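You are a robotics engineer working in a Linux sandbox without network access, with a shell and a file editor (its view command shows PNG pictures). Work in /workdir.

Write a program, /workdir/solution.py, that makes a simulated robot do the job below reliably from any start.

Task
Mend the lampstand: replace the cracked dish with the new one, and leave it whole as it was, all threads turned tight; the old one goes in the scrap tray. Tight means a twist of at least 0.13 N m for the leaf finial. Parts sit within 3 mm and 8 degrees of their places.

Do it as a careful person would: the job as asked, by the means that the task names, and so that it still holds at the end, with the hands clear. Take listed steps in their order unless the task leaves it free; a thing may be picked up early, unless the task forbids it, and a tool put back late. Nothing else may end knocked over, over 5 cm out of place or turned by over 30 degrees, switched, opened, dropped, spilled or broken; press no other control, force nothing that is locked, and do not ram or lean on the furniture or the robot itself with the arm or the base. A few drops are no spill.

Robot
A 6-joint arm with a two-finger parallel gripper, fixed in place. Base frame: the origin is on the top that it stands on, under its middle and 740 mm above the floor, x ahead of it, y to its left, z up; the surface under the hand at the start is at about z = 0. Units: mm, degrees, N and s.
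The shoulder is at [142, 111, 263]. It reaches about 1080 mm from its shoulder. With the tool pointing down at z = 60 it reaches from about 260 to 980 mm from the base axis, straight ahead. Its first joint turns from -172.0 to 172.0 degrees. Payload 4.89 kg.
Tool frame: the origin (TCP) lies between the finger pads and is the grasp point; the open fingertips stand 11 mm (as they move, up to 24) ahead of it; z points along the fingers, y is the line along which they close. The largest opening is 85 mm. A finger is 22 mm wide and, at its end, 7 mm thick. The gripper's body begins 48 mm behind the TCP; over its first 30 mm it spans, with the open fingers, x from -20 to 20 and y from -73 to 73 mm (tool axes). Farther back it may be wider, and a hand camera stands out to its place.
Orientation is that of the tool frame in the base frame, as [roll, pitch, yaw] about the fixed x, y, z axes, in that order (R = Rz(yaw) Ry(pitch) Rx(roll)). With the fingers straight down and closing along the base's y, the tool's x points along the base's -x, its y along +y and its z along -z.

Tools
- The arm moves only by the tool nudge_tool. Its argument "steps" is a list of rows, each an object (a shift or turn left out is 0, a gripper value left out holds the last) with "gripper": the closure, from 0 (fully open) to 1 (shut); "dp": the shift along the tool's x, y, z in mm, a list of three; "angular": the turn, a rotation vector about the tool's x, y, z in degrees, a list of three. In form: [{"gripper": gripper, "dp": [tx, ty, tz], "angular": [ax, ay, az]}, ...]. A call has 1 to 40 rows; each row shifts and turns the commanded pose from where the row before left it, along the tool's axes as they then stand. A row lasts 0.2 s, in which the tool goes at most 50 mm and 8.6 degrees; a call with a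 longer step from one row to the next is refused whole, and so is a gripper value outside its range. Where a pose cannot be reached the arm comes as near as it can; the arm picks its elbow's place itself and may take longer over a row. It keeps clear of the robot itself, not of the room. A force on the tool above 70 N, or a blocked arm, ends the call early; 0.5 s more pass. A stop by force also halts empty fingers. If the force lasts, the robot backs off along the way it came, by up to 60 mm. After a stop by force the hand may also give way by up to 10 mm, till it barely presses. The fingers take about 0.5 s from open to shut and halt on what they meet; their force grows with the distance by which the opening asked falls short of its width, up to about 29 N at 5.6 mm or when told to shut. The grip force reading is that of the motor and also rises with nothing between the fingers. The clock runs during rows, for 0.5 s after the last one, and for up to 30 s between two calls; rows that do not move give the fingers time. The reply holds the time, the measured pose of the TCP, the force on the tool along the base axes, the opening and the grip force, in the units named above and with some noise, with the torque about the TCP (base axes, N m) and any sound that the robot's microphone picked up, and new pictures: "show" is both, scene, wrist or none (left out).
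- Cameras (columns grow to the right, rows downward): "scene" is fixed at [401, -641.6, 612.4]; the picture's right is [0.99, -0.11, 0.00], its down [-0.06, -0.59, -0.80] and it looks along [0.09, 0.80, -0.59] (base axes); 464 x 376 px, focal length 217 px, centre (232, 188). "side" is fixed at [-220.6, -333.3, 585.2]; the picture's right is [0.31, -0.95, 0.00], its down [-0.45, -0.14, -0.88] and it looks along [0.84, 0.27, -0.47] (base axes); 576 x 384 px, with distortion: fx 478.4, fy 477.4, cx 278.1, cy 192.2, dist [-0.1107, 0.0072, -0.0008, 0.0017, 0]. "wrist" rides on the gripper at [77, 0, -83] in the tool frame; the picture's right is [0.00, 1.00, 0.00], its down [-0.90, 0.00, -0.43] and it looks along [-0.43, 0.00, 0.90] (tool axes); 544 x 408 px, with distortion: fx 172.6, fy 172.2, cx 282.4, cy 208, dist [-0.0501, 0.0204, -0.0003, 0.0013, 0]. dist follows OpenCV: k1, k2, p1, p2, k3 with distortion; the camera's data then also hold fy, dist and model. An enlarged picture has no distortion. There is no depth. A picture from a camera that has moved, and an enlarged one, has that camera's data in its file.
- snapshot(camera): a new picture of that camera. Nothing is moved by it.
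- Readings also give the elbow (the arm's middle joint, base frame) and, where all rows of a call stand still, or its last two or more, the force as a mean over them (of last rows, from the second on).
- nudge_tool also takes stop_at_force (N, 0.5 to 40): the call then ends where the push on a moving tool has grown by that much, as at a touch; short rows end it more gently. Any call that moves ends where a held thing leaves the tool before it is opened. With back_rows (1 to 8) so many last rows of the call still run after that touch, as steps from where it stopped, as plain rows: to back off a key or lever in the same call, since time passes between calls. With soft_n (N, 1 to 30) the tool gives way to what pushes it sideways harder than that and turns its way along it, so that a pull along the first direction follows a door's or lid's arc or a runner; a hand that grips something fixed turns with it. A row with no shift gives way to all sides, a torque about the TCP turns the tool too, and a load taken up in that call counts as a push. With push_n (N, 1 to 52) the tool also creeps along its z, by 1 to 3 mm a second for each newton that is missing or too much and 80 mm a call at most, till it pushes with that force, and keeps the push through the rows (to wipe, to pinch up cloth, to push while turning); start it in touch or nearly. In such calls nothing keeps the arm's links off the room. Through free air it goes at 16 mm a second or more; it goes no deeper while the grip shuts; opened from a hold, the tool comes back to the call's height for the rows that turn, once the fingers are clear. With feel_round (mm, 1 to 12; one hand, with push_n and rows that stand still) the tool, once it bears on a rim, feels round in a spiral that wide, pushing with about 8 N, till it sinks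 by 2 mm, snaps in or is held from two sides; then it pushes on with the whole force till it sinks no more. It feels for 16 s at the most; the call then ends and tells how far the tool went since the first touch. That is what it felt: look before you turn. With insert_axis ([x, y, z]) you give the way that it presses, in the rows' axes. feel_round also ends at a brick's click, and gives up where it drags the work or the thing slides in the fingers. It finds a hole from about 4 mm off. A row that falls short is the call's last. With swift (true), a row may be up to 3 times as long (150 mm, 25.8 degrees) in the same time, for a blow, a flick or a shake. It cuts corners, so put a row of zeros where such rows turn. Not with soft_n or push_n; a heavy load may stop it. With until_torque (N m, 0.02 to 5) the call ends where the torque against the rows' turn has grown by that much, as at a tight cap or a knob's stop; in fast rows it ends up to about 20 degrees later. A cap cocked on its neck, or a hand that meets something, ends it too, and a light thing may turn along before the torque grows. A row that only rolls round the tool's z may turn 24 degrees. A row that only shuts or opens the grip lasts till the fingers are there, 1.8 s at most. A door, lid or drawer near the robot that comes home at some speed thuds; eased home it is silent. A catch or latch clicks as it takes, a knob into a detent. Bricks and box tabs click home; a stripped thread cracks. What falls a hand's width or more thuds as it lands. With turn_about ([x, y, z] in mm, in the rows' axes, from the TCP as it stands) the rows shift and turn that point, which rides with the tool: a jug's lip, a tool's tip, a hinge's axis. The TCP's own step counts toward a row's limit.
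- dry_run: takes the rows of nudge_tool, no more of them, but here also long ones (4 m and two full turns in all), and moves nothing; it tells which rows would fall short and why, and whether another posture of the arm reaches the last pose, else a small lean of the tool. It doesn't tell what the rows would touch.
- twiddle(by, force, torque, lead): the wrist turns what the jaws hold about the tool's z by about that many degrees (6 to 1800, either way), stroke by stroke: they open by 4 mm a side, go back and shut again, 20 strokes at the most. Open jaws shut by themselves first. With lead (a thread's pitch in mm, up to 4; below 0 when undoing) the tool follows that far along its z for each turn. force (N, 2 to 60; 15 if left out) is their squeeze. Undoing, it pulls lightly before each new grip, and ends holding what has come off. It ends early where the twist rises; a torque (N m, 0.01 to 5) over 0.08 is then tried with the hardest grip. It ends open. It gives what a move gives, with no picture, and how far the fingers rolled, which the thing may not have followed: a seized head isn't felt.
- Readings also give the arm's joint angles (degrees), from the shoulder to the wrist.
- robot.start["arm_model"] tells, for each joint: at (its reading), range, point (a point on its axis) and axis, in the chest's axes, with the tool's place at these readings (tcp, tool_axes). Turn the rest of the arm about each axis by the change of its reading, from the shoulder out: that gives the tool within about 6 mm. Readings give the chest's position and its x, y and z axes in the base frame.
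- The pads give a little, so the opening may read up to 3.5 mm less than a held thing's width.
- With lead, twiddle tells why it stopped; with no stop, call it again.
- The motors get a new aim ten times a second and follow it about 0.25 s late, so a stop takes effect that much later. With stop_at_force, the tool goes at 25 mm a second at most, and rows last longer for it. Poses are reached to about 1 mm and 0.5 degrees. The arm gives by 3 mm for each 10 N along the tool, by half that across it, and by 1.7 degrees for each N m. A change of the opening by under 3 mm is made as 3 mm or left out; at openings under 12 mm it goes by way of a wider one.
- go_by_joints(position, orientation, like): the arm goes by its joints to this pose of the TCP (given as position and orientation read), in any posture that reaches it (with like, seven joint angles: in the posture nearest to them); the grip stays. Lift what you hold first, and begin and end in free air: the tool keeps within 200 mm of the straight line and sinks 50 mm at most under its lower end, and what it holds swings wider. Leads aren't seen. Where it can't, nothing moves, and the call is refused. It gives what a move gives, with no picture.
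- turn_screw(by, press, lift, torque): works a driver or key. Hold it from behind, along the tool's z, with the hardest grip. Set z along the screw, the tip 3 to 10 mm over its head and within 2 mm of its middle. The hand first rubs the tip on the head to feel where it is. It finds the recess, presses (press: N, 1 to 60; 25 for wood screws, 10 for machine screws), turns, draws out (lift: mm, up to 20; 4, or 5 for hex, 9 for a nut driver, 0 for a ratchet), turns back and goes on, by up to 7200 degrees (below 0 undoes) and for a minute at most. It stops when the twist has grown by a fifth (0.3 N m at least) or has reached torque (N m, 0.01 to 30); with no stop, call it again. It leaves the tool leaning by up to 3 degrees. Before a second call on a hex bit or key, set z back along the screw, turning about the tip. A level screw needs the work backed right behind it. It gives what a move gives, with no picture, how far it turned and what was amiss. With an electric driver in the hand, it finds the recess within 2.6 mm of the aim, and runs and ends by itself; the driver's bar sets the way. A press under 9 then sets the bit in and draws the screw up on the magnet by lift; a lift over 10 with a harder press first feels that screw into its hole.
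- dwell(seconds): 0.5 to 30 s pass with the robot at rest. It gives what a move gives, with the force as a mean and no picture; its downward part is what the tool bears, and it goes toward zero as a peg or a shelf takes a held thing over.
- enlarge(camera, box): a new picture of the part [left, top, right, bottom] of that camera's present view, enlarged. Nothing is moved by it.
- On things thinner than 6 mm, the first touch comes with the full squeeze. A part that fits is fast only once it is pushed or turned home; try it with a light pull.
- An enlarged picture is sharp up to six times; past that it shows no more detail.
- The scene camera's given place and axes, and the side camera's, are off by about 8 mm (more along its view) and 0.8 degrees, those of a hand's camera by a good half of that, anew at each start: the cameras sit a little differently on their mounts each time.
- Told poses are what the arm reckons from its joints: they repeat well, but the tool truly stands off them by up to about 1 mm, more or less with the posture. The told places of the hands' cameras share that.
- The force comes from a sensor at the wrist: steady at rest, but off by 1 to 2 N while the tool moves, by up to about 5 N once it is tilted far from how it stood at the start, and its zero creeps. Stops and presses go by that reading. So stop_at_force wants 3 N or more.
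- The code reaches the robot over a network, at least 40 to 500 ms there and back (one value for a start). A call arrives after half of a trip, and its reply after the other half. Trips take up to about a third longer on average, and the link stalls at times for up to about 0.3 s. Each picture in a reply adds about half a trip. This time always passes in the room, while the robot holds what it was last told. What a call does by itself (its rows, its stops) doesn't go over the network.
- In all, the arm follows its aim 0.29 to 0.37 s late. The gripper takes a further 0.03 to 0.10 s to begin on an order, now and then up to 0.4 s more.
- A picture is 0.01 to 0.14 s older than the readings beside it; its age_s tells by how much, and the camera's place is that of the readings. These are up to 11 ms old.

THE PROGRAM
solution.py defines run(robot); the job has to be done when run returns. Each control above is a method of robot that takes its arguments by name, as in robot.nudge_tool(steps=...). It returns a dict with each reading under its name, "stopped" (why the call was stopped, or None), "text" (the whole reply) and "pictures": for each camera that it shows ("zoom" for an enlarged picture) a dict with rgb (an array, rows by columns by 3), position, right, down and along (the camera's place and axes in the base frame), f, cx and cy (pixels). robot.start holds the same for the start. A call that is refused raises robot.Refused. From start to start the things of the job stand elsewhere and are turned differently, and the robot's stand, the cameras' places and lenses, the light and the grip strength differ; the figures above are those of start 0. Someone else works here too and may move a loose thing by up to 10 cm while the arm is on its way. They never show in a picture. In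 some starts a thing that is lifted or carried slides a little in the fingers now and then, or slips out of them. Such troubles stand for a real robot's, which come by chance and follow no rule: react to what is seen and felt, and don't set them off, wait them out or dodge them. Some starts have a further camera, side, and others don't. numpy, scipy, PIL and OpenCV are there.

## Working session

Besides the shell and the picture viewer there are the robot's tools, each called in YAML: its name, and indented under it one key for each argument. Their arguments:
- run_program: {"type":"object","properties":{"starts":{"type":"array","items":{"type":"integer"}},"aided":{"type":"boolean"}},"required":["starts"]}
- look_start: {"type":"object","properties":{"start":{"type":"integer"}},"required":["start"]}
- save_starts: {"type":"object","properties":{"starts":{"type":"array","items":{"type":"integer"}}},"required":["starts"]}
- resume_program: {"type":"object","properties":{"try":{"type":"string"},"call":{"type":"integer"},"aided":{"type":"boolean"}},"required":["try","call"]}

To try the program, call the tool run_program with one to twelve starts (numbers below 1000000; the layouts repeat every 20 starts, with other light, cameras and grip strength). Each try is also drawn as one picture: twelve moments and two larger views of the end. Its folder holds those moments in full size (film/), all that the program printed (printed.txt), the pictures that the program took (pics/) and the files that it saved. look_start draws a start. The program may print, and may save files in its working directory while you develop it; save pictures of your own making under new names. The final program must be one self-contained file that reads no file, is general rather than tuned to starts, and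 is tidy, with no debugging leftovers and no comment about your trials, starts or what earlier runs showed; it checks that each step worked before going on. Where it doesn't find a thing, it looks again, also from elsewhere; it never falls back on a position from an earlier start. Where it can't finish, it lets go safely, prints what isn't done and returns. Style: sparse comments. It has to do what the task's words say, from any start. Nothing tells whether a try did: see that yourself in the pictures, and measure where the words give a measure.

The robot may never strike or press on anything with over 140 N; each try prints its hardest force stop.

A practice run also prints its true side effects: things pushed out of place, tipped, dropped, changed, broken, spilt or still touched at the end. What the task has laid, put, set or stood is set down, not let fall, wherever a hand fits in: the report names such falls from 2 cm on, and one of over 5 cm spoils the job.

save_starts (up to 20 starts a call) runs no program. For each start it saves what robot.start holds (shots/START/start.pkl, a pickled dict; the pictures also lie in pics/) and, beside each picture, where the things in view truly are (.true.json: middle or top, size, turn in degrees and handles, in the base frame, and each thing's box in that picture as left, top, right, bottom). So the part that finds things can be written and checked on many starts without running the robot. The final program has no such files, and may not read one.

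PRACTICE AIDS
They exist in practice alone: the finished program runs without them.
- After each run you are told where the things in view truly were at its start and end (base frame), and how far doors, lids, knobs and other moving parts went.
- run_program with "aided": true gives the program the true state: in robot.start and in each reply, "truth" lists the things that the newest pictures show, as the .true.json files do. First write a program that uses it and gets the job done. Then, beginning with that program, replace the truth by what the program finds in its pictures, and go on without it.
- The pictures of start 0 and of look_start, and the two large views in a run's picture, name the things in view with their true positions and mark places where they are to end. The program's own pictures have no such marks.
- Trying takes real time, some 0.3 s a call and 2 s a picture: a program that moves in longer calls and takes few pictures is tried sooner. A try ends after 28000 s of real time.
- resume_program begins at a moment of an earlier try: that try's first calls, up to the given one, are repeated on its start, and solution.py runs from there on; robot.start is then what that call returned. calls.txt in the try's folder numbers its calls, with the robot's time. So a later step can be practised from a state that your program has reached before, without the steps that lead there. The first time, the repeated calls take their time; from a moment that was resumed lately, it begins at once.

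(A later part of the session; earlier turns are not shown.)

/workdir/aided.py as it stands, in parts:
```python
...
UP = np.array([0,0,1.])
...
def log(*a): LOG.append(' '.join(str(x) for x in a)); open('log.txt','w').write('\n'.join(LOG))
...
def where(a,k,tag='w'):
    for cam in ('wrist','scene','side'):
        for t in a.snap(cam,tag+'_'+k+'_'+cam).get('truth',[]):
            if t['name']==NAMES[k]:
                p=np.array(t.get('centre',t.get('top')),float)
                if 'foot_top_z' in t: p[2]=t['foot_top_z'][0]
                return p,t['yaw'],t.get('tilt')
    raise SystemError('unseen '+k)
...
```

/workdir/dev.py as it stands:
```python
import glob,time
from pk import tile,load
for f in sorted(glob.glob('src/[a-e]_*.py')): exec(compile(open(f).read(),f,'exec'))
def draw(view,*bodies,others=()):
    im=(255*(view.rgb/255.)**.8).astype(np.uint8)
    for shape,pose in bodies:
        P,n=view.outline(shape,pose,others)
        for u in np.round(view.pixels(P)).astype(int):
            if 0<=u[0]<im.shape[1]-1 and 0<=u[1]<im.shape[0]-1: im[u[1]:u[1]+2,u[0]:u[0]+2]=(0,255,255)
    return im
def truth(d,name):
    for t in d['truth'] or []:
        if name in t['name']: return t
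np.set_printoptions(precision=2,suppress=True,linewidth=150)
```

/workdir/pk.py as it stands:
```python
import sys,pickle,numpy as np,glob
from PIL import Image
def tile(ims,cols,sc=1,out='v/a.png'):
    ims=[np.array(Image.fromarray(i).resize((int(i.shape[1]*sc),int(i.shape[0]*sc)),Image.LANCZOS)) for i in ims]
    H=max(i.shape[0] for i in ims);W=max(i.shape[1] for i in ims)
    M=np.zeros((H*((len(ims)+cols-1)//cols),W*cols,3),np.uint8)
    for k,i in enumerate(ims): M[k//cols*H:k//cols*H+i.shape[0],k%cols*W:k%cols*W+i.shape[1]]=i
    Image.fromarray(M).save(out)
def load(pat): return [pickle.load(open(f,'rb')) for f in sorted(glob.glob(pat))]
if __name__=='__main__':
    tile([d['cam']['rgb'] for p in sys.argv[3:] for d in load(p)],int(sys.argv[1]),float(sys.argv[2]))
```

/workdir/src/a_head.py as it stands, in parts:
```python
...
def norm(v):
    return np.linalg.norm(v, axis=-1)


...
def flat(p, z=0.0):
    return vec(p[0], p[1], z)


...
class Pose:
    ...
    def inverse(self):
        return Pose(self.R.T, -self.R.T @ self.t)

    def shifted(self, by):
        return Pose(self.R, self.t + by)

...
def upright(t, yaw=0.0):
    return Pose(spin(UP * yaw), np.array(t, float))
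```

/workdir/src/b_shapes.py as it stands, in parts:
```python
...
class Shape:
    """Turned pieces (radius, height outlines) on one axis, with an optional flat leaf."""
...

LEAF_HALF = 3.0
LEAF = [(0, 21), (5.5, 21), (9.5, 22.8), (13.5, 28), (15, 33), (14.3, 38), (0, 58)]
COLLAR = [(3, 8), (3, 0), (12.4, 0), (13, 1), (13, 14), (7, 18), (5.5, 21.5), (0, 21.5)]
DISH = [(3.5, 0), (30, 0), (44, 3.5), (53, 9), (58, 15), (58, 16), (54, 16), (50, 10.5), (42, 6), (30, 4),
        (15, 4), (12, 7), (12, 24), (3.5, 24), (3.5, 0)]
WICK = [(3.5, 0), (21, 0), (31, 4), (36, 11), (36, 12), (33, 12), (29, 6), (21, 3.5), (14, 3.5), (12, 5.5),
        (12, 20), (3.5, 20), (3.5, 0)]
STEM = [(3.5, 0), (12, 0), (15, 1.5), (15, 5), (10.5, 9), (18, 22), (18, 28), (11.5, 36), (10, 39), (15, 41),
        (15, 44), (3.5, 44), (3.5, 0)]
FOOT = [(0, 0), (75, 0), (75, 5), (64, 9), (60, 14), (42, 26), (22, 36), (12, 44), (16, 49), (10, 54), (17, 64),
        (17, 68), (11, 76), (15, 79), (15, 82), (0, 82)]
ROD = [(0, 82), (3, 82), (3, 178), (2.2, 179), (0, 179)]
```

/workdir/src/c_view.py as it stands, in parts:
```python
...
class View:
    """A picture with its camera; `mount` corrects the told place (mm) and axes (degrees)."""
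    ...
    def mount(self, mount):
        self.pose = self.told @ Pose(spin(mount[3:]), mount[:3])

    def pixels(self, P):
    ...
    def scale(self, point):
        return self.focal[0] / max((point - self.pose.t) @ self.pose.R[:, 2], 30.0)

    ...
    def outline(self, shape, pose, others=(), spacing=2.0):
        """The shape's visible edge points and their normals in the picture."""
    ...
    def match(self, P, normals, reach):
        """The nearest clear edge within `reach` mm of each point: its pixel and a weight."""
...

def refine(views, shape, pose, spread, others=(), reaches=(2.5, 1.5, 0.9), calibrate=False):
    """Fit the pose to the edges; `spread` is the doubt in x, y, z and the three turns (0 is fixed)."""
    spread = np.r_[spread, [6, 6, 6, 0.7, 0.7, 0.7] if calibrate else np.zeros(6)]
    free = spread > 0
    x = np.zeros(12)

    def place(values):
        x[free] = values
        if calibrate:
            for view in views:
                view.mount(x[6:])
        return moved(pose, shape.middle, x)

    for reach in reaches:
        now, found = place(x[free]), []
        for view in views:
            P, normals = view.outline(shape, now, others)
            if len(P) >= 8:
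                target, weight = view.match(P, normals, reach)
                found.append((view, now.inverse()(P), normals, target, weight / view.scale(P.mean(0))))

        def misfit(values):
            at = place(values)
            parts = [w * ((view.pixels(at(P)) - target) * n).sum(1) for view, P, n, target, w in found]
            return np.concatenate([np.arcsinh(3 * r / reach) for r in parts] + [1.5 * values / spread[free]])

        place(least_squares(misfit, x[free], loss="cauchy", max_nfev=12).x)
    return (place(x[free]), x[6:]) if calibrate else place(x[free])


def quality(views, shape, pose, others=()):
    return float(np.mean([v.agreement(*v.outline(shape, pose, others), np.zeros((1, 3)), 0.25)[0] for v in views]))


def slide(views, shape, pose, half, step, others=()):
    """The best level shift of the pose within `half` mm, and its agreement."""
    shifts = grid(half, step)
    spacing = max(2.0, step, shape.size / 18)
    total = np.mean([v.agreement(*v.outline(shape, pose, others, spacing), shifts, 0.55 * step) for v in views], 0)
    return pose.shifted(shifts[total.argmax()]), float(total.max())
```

View /workdir/v/a.png

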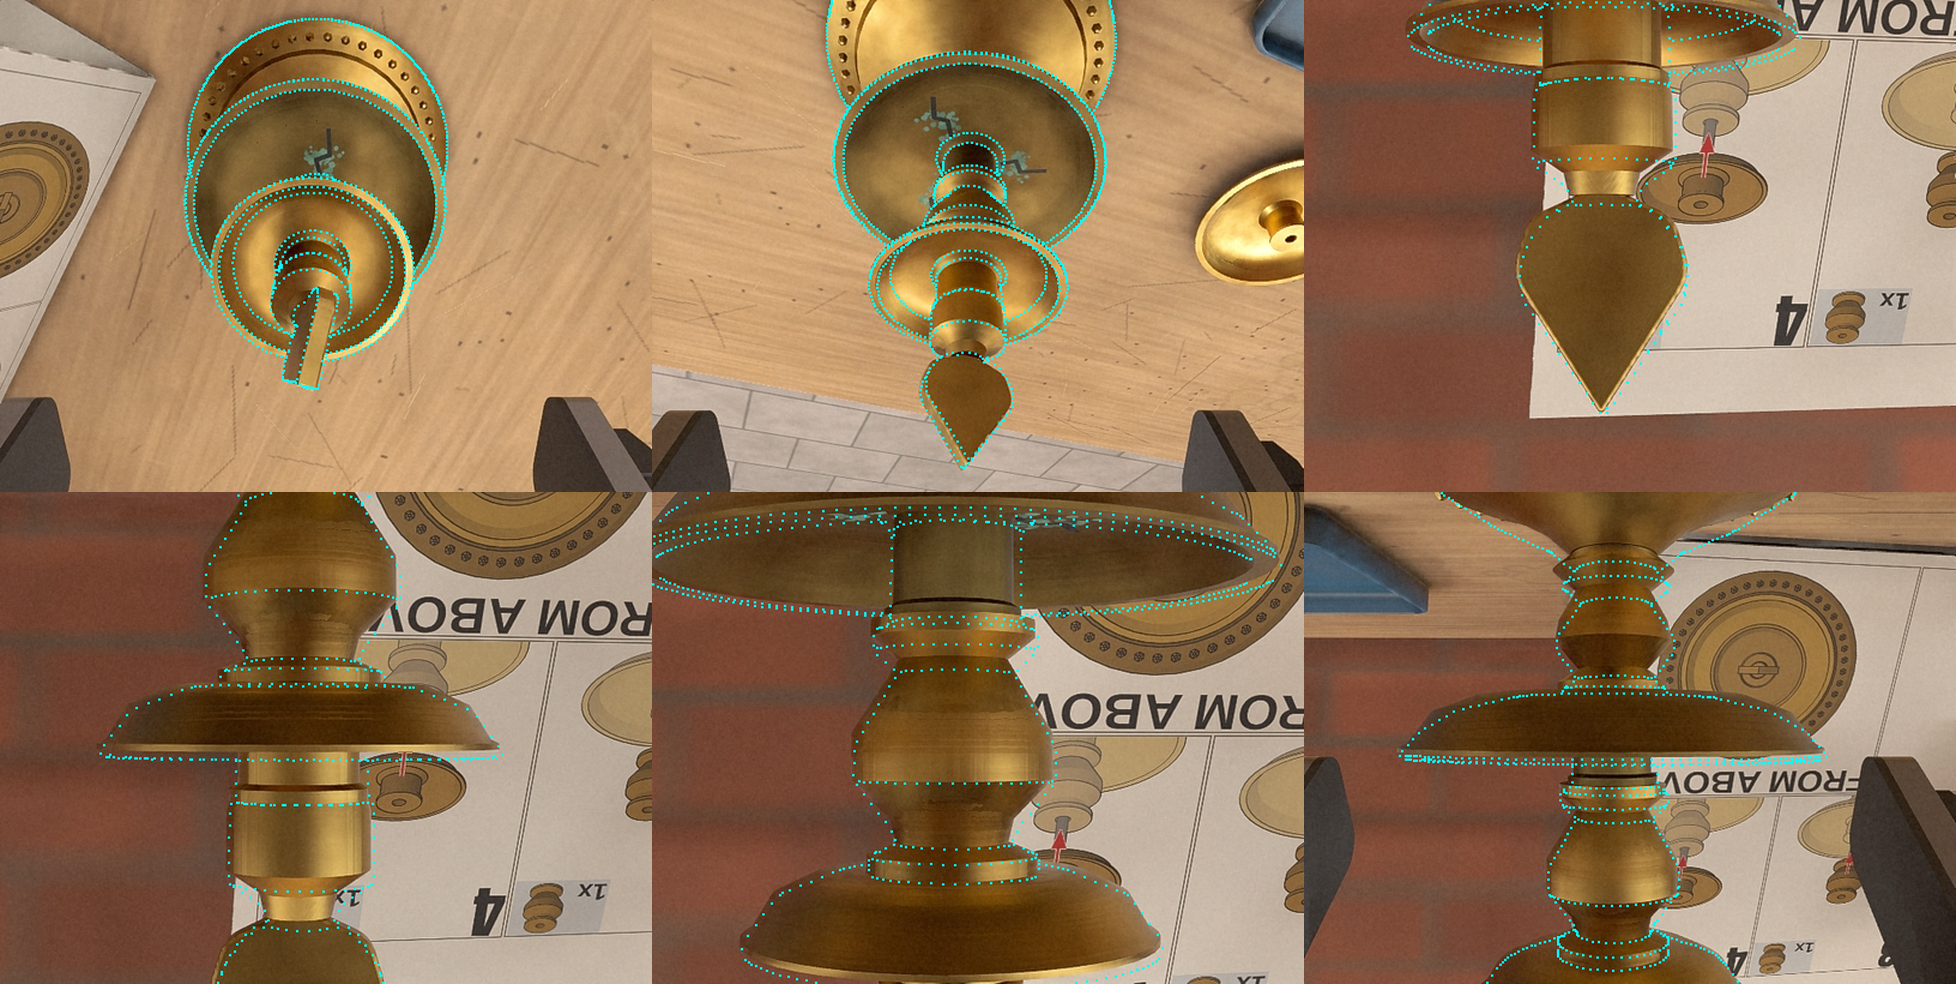

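```bash
cd /workdir; cat >> src/c_view.py <<'E'


def calibrate(views, shape, pose):
    """The camera's mount error and the shape's pose, from pictures taken all round it."""
    seen = []
    for view in views:
        alone = slide([view], shape, pose, 24, 2.0)[0]
        alone = refine([view], shape, alone, (4, 4, 8, 0, 0, 0), reaches=(4, 3, 2, 1.2))
        P = view.outline(shape, alone, spacing=8.0)[0]
        seen.append((view, alone.inverse()(P), view.pixels(P)))

    def misfit(x):
        for view in views:
            view.mount(x[3:])
        errors = [(view.pixels(pose.shifted(x[:3])(P)) - uv).ravel() / 4 for view, P, uv in seen]
        return np.concatenate(errors + [x / (50, 50, 1, 6, 6, 6, 0.5, 0.5, 0.5)])

    x = least_squares(misfit, np.zeros(9), loss="soft_l1").x
    return refine(views, shape, pose.shifted(x[:3]), (3, 3, 1, 0, 0, 5), reaches=(2.5, 1.5, 1, 0.8), mount=x[3:])
E
python3 - <<'E'
import re
s=open('/workdir/src/c_view.py').read()
s=s.replace("reaches=(2.5, 1.5, 0.9), calibrate=False):","reaches=(2.5, 1.5, 0.9), mount=None):")
s=s.replace('''(0 is fixed)."""
    spread = np.r_[spread, [6, 6, 6, 0.7, 0.7, 0.7] if calibrate else np.zeros(6)]
    free = spread > 0
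    x = np.zeros(12)
''','''(0 is fixed).

    Given a guess of the camera's mount error, that is fitted too and returned with the pose.
    """
    spread = np.r_[spread, np.zeros(6) if mount is None else (6, 6, 6, 0.5, 0.5, 0.5)]
    free = spread > 0
    x = np.r_[np.zeros(6), np.zeros(6) if mount is None else mount]
''')
s=s.replace("        if calibrate:\n","        if mount is not None:\n").replace("return (place(x[free]), x[6:]) if calibrate else place(x[free])","return place(x[free]) if mount is None else (place(x[free]), x[6:])")
open('/workdir/src/c_view.py','w').write(s)
E
cat > t2.py <<'E'
from dev import *
import pickle
np.set_printoptions(precision=1)
prof=dict(
FOOT=[(0,0),(75,0),(75,4),(72,6),(63,7.5),(61,12),(42,25),(22,35),(12,42),(16.5,47),(10,52),(17,63),(17,66),(11,75),(15,78),(15,82),(0,82)],
DISH=[(3.5,0),(30,0),(44,3),(53,8.5),(58,15),(58,16),(54,16),(50,10.5),(42,6),(30,4),(15,4),(12,7),(12,24),(3.5,24),(3.5,0)],
STEM=[(3.5,0),(12,0),(15,2),(15,5),(10.5,9),(18,22),(18,28),(11.5,36),(10,39),(15,41),(15,44),(3.5,44),(3.5,0)],
WICK=[(3.5,0),(21,0),(31,4),(36,11),(36,12),(33,12),(30,7.5),(26,4.8),(21,3.5),(14,3.5),(12,5.5),(12,20),(3.5,20),(3.5,0)],
COLLAR=COLLAR, ROD=ROD, LEAF=LEAF)
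prof={k:np.array(v,float) for k,v in prof.items()}
fixed={'FOOT':[(1,0),(1,1),(2,0),(15,1)],'DISH':[(0,1),(1,1),(5,0),(12,1),(13,1)],'STEM':[(0,1),(1,1),(10,1),(11,1)],'WICK':[(0,1),(1,1),(4,0),(11,1),(12,1)],'COLLAR':[(1,1),(2,1)],'ROD':[(3,1),(4,1)],'LEAF':[(6,1)]}
seat=dict(FOOT=0,DISH=82,STEM=106,WICK=150,COLLAR=170,ROD=0,LEAF=170)
def mk(keys,rel=False):
    z=lambda k:0 if rel else seat[k]
    return Shape([prof[k]+(0,z(k)) for k in keys if k!='LEAF'], prof['LEAF']+(0,z('LEAF')) if 'LEAF' in keys else None)
FULL=['FOOT','DISH','STEM','WICK','COLLAR','LEAF']
items=[]; M={}
for s in range(4):
    D=load(f'runs/008_start{s}/*cal.pkl'); V=[View(d['cam']) for d in D]
    t=truth(D[0],'finial'); p,m=calibrate(V,mk(FULL),upright(flat(t['centre']),t['yaw'])); M[s]=m
    print(s,p.t,round(p.yaw,1),m,round(quality(V,mk(FULL),p),2))
    items+=[[v,FULL,False,p] for v in V]
    if s==0: items+=[[View(pickle.load(open(f'runs/003_start0/p{k}.pkl','rb')),m),FULL,False,p] for k in range(4) for _ in range(2)]
    if s in(0,2):
        for tag,name,keys in [('see_small','small',['WICK']),('see_stem','stem',['STEM']),('see_old','cracked',['DISH']),('see_new','new',['DISH']),('see_fin','finial',['COLLAR','LEAF']),('held2_new','new',['DISH']),('held2_old','cracked',['DISH']),('held2_stem','stem',['STEM']),('held2_small','small',['WICK'])]:
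            for d in load(f'runs/008_start{s}/*_{tag}.pkl'):
                t=truth(d,name)
                if t and t['tilt']<2: items.append([View(d['cam'],m),keys,True,upright(np.array(t['centre'])-UP*t['size'][2]/2,t['yaw'])])
        items.append([View(load(f'runs/008_start{s}/*_rod_new.pkl')[0]['cam'],m),['FOOT','ROD'],False,p])
pickle.dump(M,open('mounts.pkl','wb'))
off={};n=0
for k in prof: off[k]=n; n+=prof[k].size
p0={k:v.copy() for k,v in prof.items()}
for it,reach in enumerate([2,2,1.5,1.2,1,.8]):
    cache={}; A=np.zeros((n,n)); b=np.zeros(n); Q=[]
    for item in items:
        v,keys,rel,p=item; key=(tuple(keys),rel)
        sh=cache.setdefault(key,None) or cache.__setitem__(key,mk(keys,rel)) or cache[key]
        if it==0: p=slide([v],sh,p,3,.7)[0]
        p=item[3]=refine([v],sh,p,(2,2,2,.3,.3,2),reaches=(reach,reach*.7)); Q.append(quality([v],sh,p))
        P,nr=v.outline(sh,p,spacing=1.5); tg,w=v.match(P,nr,reach); sc=v.scale(P.mean(0))
        res=((tg-v.pixels(P))*nr).sum(1)/sc; w=w/(1+(res/(.4*reach))**2)
        L=p.inverse()(P); J=np.zeros((len(P),n))
        for i,q in enumerate(L):
            best=(9,)
            for k in keys:
                if k=='LEAF' and abs(abs(q[1])-3)>1e-4: continue
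                c=np.array([abs(q[0]) if k=='LEAF' else np.hypot(*q[:2]),q[2]-(0 if rel else seat[k])]); a=prof[k][:-1]; d=np.diff(prof[k],axis=0)
                f=(((c-a)*d).sum(1)/(d*d).sum(1)).clip(0,1); e=norm(a+f[:,None]*d-c); j=e.argmin()
                if e[j]<best[0]: best=(e[j],k,j,f[j])
            if best[0]>.01: continue
            _,k,j,f=best; er=p.R@(vec(np.sign(q[0]),0,0) if k=='LEAF' else flat(q)/max(np.hypot(*q[:2]),1e-6))
            g=np.array([(v.pixels(P[i]+.1*e)-v.pixels(P[i]))@nr[i]*10/sc for e in (er,p.R[:,2])])
            J[i,off[k]+2*j:off[k]+2*j+2]+=(1-f)*g; J[i,off[k]+2*j+2:off[k]+2*j+4]+=f*g
        T=np.stack([((v.pixels(P+.1*e)-v.pixels(P))*nr).sum(1)*10/sc for e in np.eye(3)],1)
        W=J*w[:,None]; B=W.T@T; C=np.linalg.inv((T*w[:,None]).T@T+np.eye(3)*.5)
        A+=W.T@J-B@C@B.T; b+=W.T@res-B@C@(T*w[:,None]).T@res
    lam=np.ones(n)*1.0
    for k in prof:
        for j,c in fixed[k]: lam[off[k]+2*j+c]=1e6
        for j in np.where(p0[k][:,0]==0)[0]: lam[off[k]+2*j]=1e6
    cur=np.concatenate([(prof[k]-p0[k]).ravel() for k in prof])
    dx=np.linalg.solve(A+np.diag(lam),b-lam*cur)
    for k in prof: prof[k]+=dx[off[k]:off[k]+prof[k].size].reshape(-1,2)
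    print(it,np.mean(Q))
for k in prof: print(k,'=',[tuple(np.round(x,1).tolist()) for x in prof[k]])
tile([draw(items[i][0],(mk(items[i][1],items[i][2]),items[i][3])) for i in (4,6,8,10)]+[draw(v,(mk(k,r),p)) for v,k,r,p in items if k==['FOOT','ROD'] or k==['COLLAR','LEAF']][-2:],3,1.1)
E
python3 t2.py
```

```text
0 [601.1 -90.7  -1.1] 0.0 [ 4.9 -0.5  4.4  0.1  0.1  0.1] 0.71
1 [ 537.2 -240.    -1.5] -46.5 [ 5.1  0.9 10.4 -0.6  0.5  0.2] 0.69
2 [ 572.4 -204.3   -1.7] -45.7 [-5.4  1.7  7.7  0.1 -0.  -0.4] 0.73
3 [ 502.  -275.6   -0.9] -45.5 [ 5.7  0.8 -6.2 -0.   0.6 -0.4] 0.73
0 0.6631522875960549
1 0.6985028024396157
2 0.6820929215589053
3 0.6890736160540442
4 0.6899204245651177
5 0.6909319270529641
FOOT = [(0.0, 0.0), (75.0, 0.0), (75.0, 3.5), (71.8, 9.6), (63.3, 2.5), (60.0, 11.7), (41.5, 23.7), (20.9, 33.5), (12.2, 40.8), (17.8, 45.4), (10.8, 51.4), (17.0, 62.7), (16.9, 66.6), (9.9, 74.5), (15.9, 78.6), (16.0, 82.0), (0.0, 82.0)]
DISH = [(3.5, 0.0), (30.0, 0.0), (44.1, 2.5), (53.1, 8.3), (58.0, 14.6), (58.0, 14.8), (53.8, 15.1), (49.9, 10.6), (42.0, 6.0), (30.0, 4.0), (13.9, 2.3), (10.7, 4.9), (12.5, 24.0), (3.6, 24.0), (3.5, -0.0)]
STEM = [(3.5, -0.0), (12.7, 0.0), (14.8, 2.8), (15.1, 3.4), (9.9, 7.4), (17.7, 20.2), (18.0, 28.4), (10.9, 35.3), (10.0, 39.4), (15.1, 41.4), (15.0, 44.0), (3.9, 44.0), (3.5, 0.0)]
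WICK = [(3.5, 0.0), (21.7, -0.0), (30.2, 3.1), (36.0, 11.1), (36.0, 11.2), (33.3, 11.4), (29.8, 7.7), (26.0, 4.8), (21.0, 3.5), (14.0, 2.5), (10.9, 5.3), (12.6, 20.0), (3.7, 20.0), (3.5, 0.0)]
COLLAR = [(3.0, 8.0), (3.0, -0.0), (12.8, 0.0), (12.8, 0.9), (13.0, 12.4), (6.9, 16.4), (5.9, 20.4), (-0.0, 21.2)]
ROD = [(0.0, 82.0), (2.7, 81.7), (3.0, 177.6), (1.9, 179.0), (-0.0, 179.0)]
LEAF = [(0.0, 21.0), (5.4, 21.4), (10.0, 23.0), (13.4, 26.8), (14.9, 33.1), (13.9, 36.9), (-0.0, 58.0)]
```

View /workdir/v/a.png

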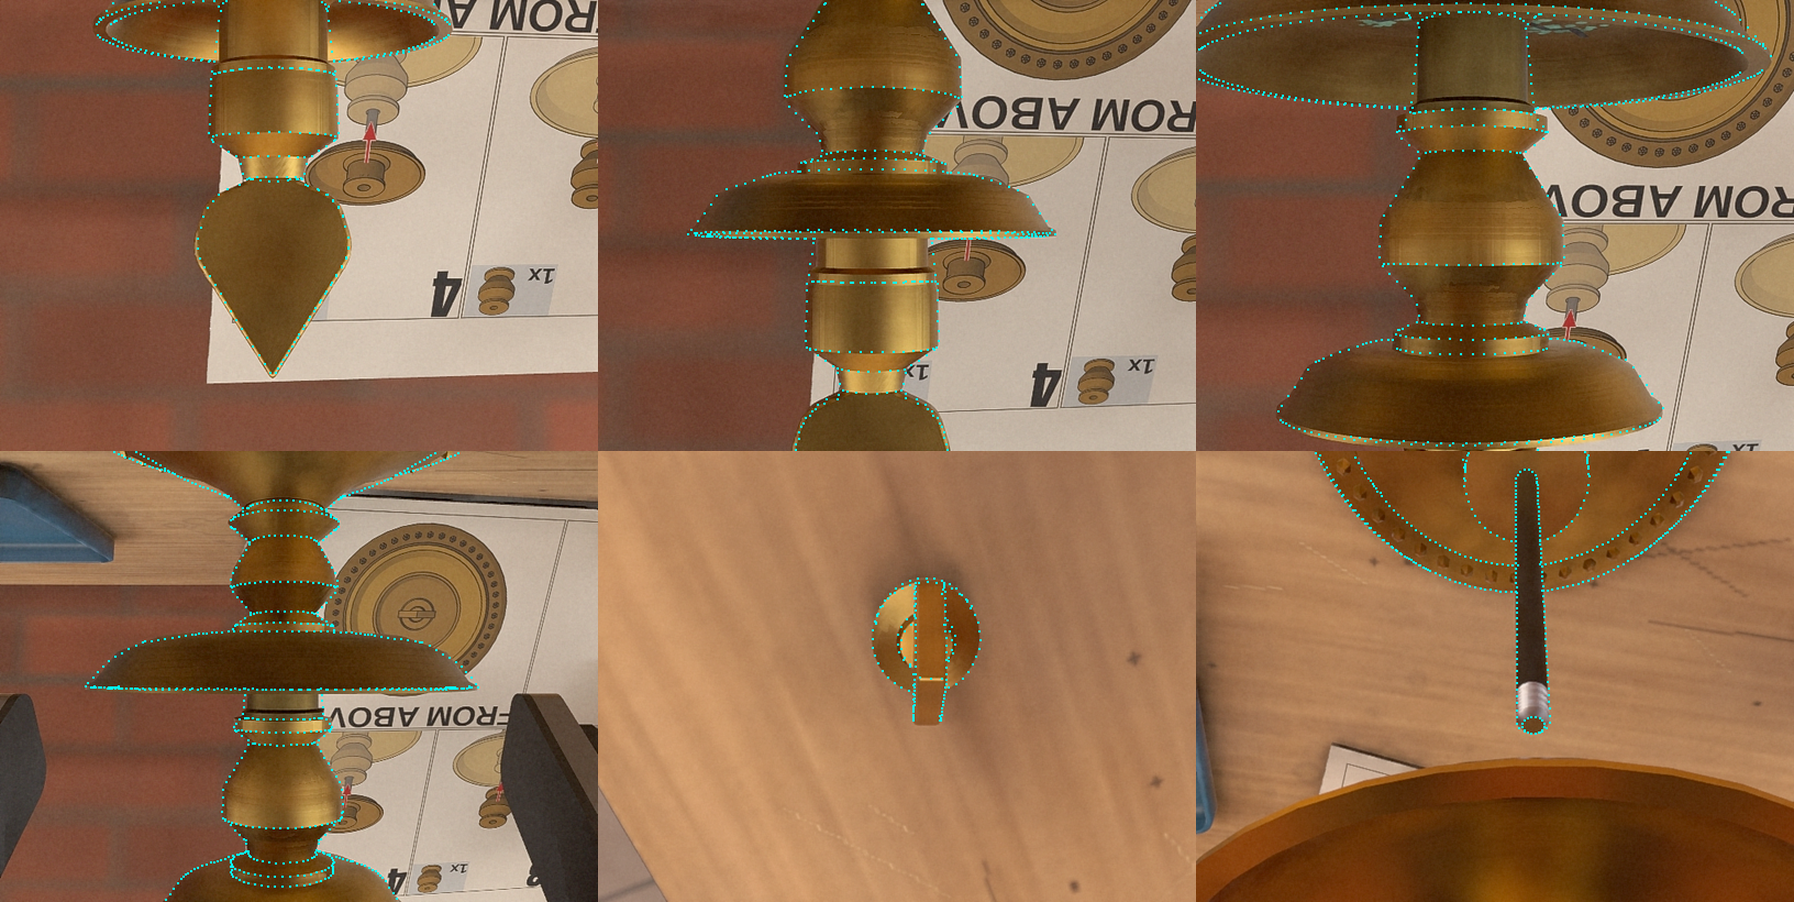

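```bash
cd /workdir; python3 - <<'E'
s=open('src/b_shapes.py').read()
s=s[:s.index('LEAF_HALF = 3.0')]+'''LEAF_HALF = 3.0
LEAF = [(0, 20.5), (5.4, 20.5), (10, 23), (13.4, 27), (15, 33), (13.9, 37), (0, 58)]
COLLAR = [(3, 8), (3, 0), (13, 0), (13, 12.5), (7, 16.5), (6, 20.5), (0, 20.5)]
DISH = [(3.6, 0), (30, 0), (44, 2.5), (53, 8.3), (58, 15), (53.8, 15), (49.9, 10.2), (42, 5.5), (30, 3),
        (14, 2.5), (11, 5), (12.5, 24), (3.6, 24), (3.6, 0)]
WICK = [(3.6, 0), (21.7, 0), (30.2, 3.1), (36, 11.2), (33.3, 11.3), (30, 7), (26, 4.3), (21, 3), (14, 2.5),
        (11, 5.3), (12.5, 20), (3.6, 20), (3.6, 0)]
STEM = [(3.7, 0), (12.7, 0), (15, 1), (15, 3.5), (10, 7.5), (17.8, 20.2), (18, 28.2), (11, 35.3), (10, 39.4),
        (15, 41.4), (15, 44), (3.7, 44), (3.7, 0)]
FOOT = [(0, 0), (75, 0), (75, 4), (72, 5.5), (63, 6.5), (60, 11.7), (41.5, 23.7), (21, 33.5), (12.2, 40.8),
        (17.8, 45.4), (10.8, 51.4), (17, 62.7), (17, 66.6), (10, 74.5), (16, 78.6), (16, 82), (0, 82)]
ROD = [(0, 82), (3, 82), (3, 177.6), (1.9, 179), (0, 179)]
'''
open('src/b_shapes.py','w').write(s)
E
cat > t3.py <<'E'
from dev import *
import pickle
ims=[]
for pat in ['runs/008_start0/d002*','runs/008_start1/d002*','runs/008_start2/d002*','runs/008_start3/d002*']:
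    ims.append(load(pat)[0]['cam']['rgb'])
for s in (5,9,13,15): ims.append(pickle.load(open(f'shots/{s}/start.pkl','rb'))['pictures']['wrist']['rgb'])
out=[]
for im in ims:
    l=np.log(cv2.GaussianBlur(im.astype(np.float32),(0,0),1)+8)
    a,b=l[...,0]-l[...,1],l[...,1]-l[...,2]
    roi=(slice(0,230),slice(150,400))
    ok=(a[roi]>.12)&(b[roi]>.15)
    H,ea,eb=np.histogram2d(a[roi][ok],b[roi][ok],bins=50,range=[[0,1],[0,1]]); i,j=np.unravel_index(ndimage.gaussian_filter(H,1).argmax(),H.shape)
    a0,b0=ea[i]+.01,eb[j]+.01; print(round(a0,2),round(b0,2),end=' | ')
    o=np.stack([128+(b-b0)*400,128+(a-a0)*400,128+0*a],2).clip(0,255).astype(np.uint8); out.append(o[:300])
tile([i[:300] for i in ims[4:]]+out[4:]+out[:4],4,.85)
E
python3 t3.py
```

```text
0.29 0.39 | 0.31 0.43 | 0.35 0.41 | 0.25 0.33 | 0.31 0.39 | 0.29 0.39 | 0.31 0.39 | 0.29 0.43 | 
```

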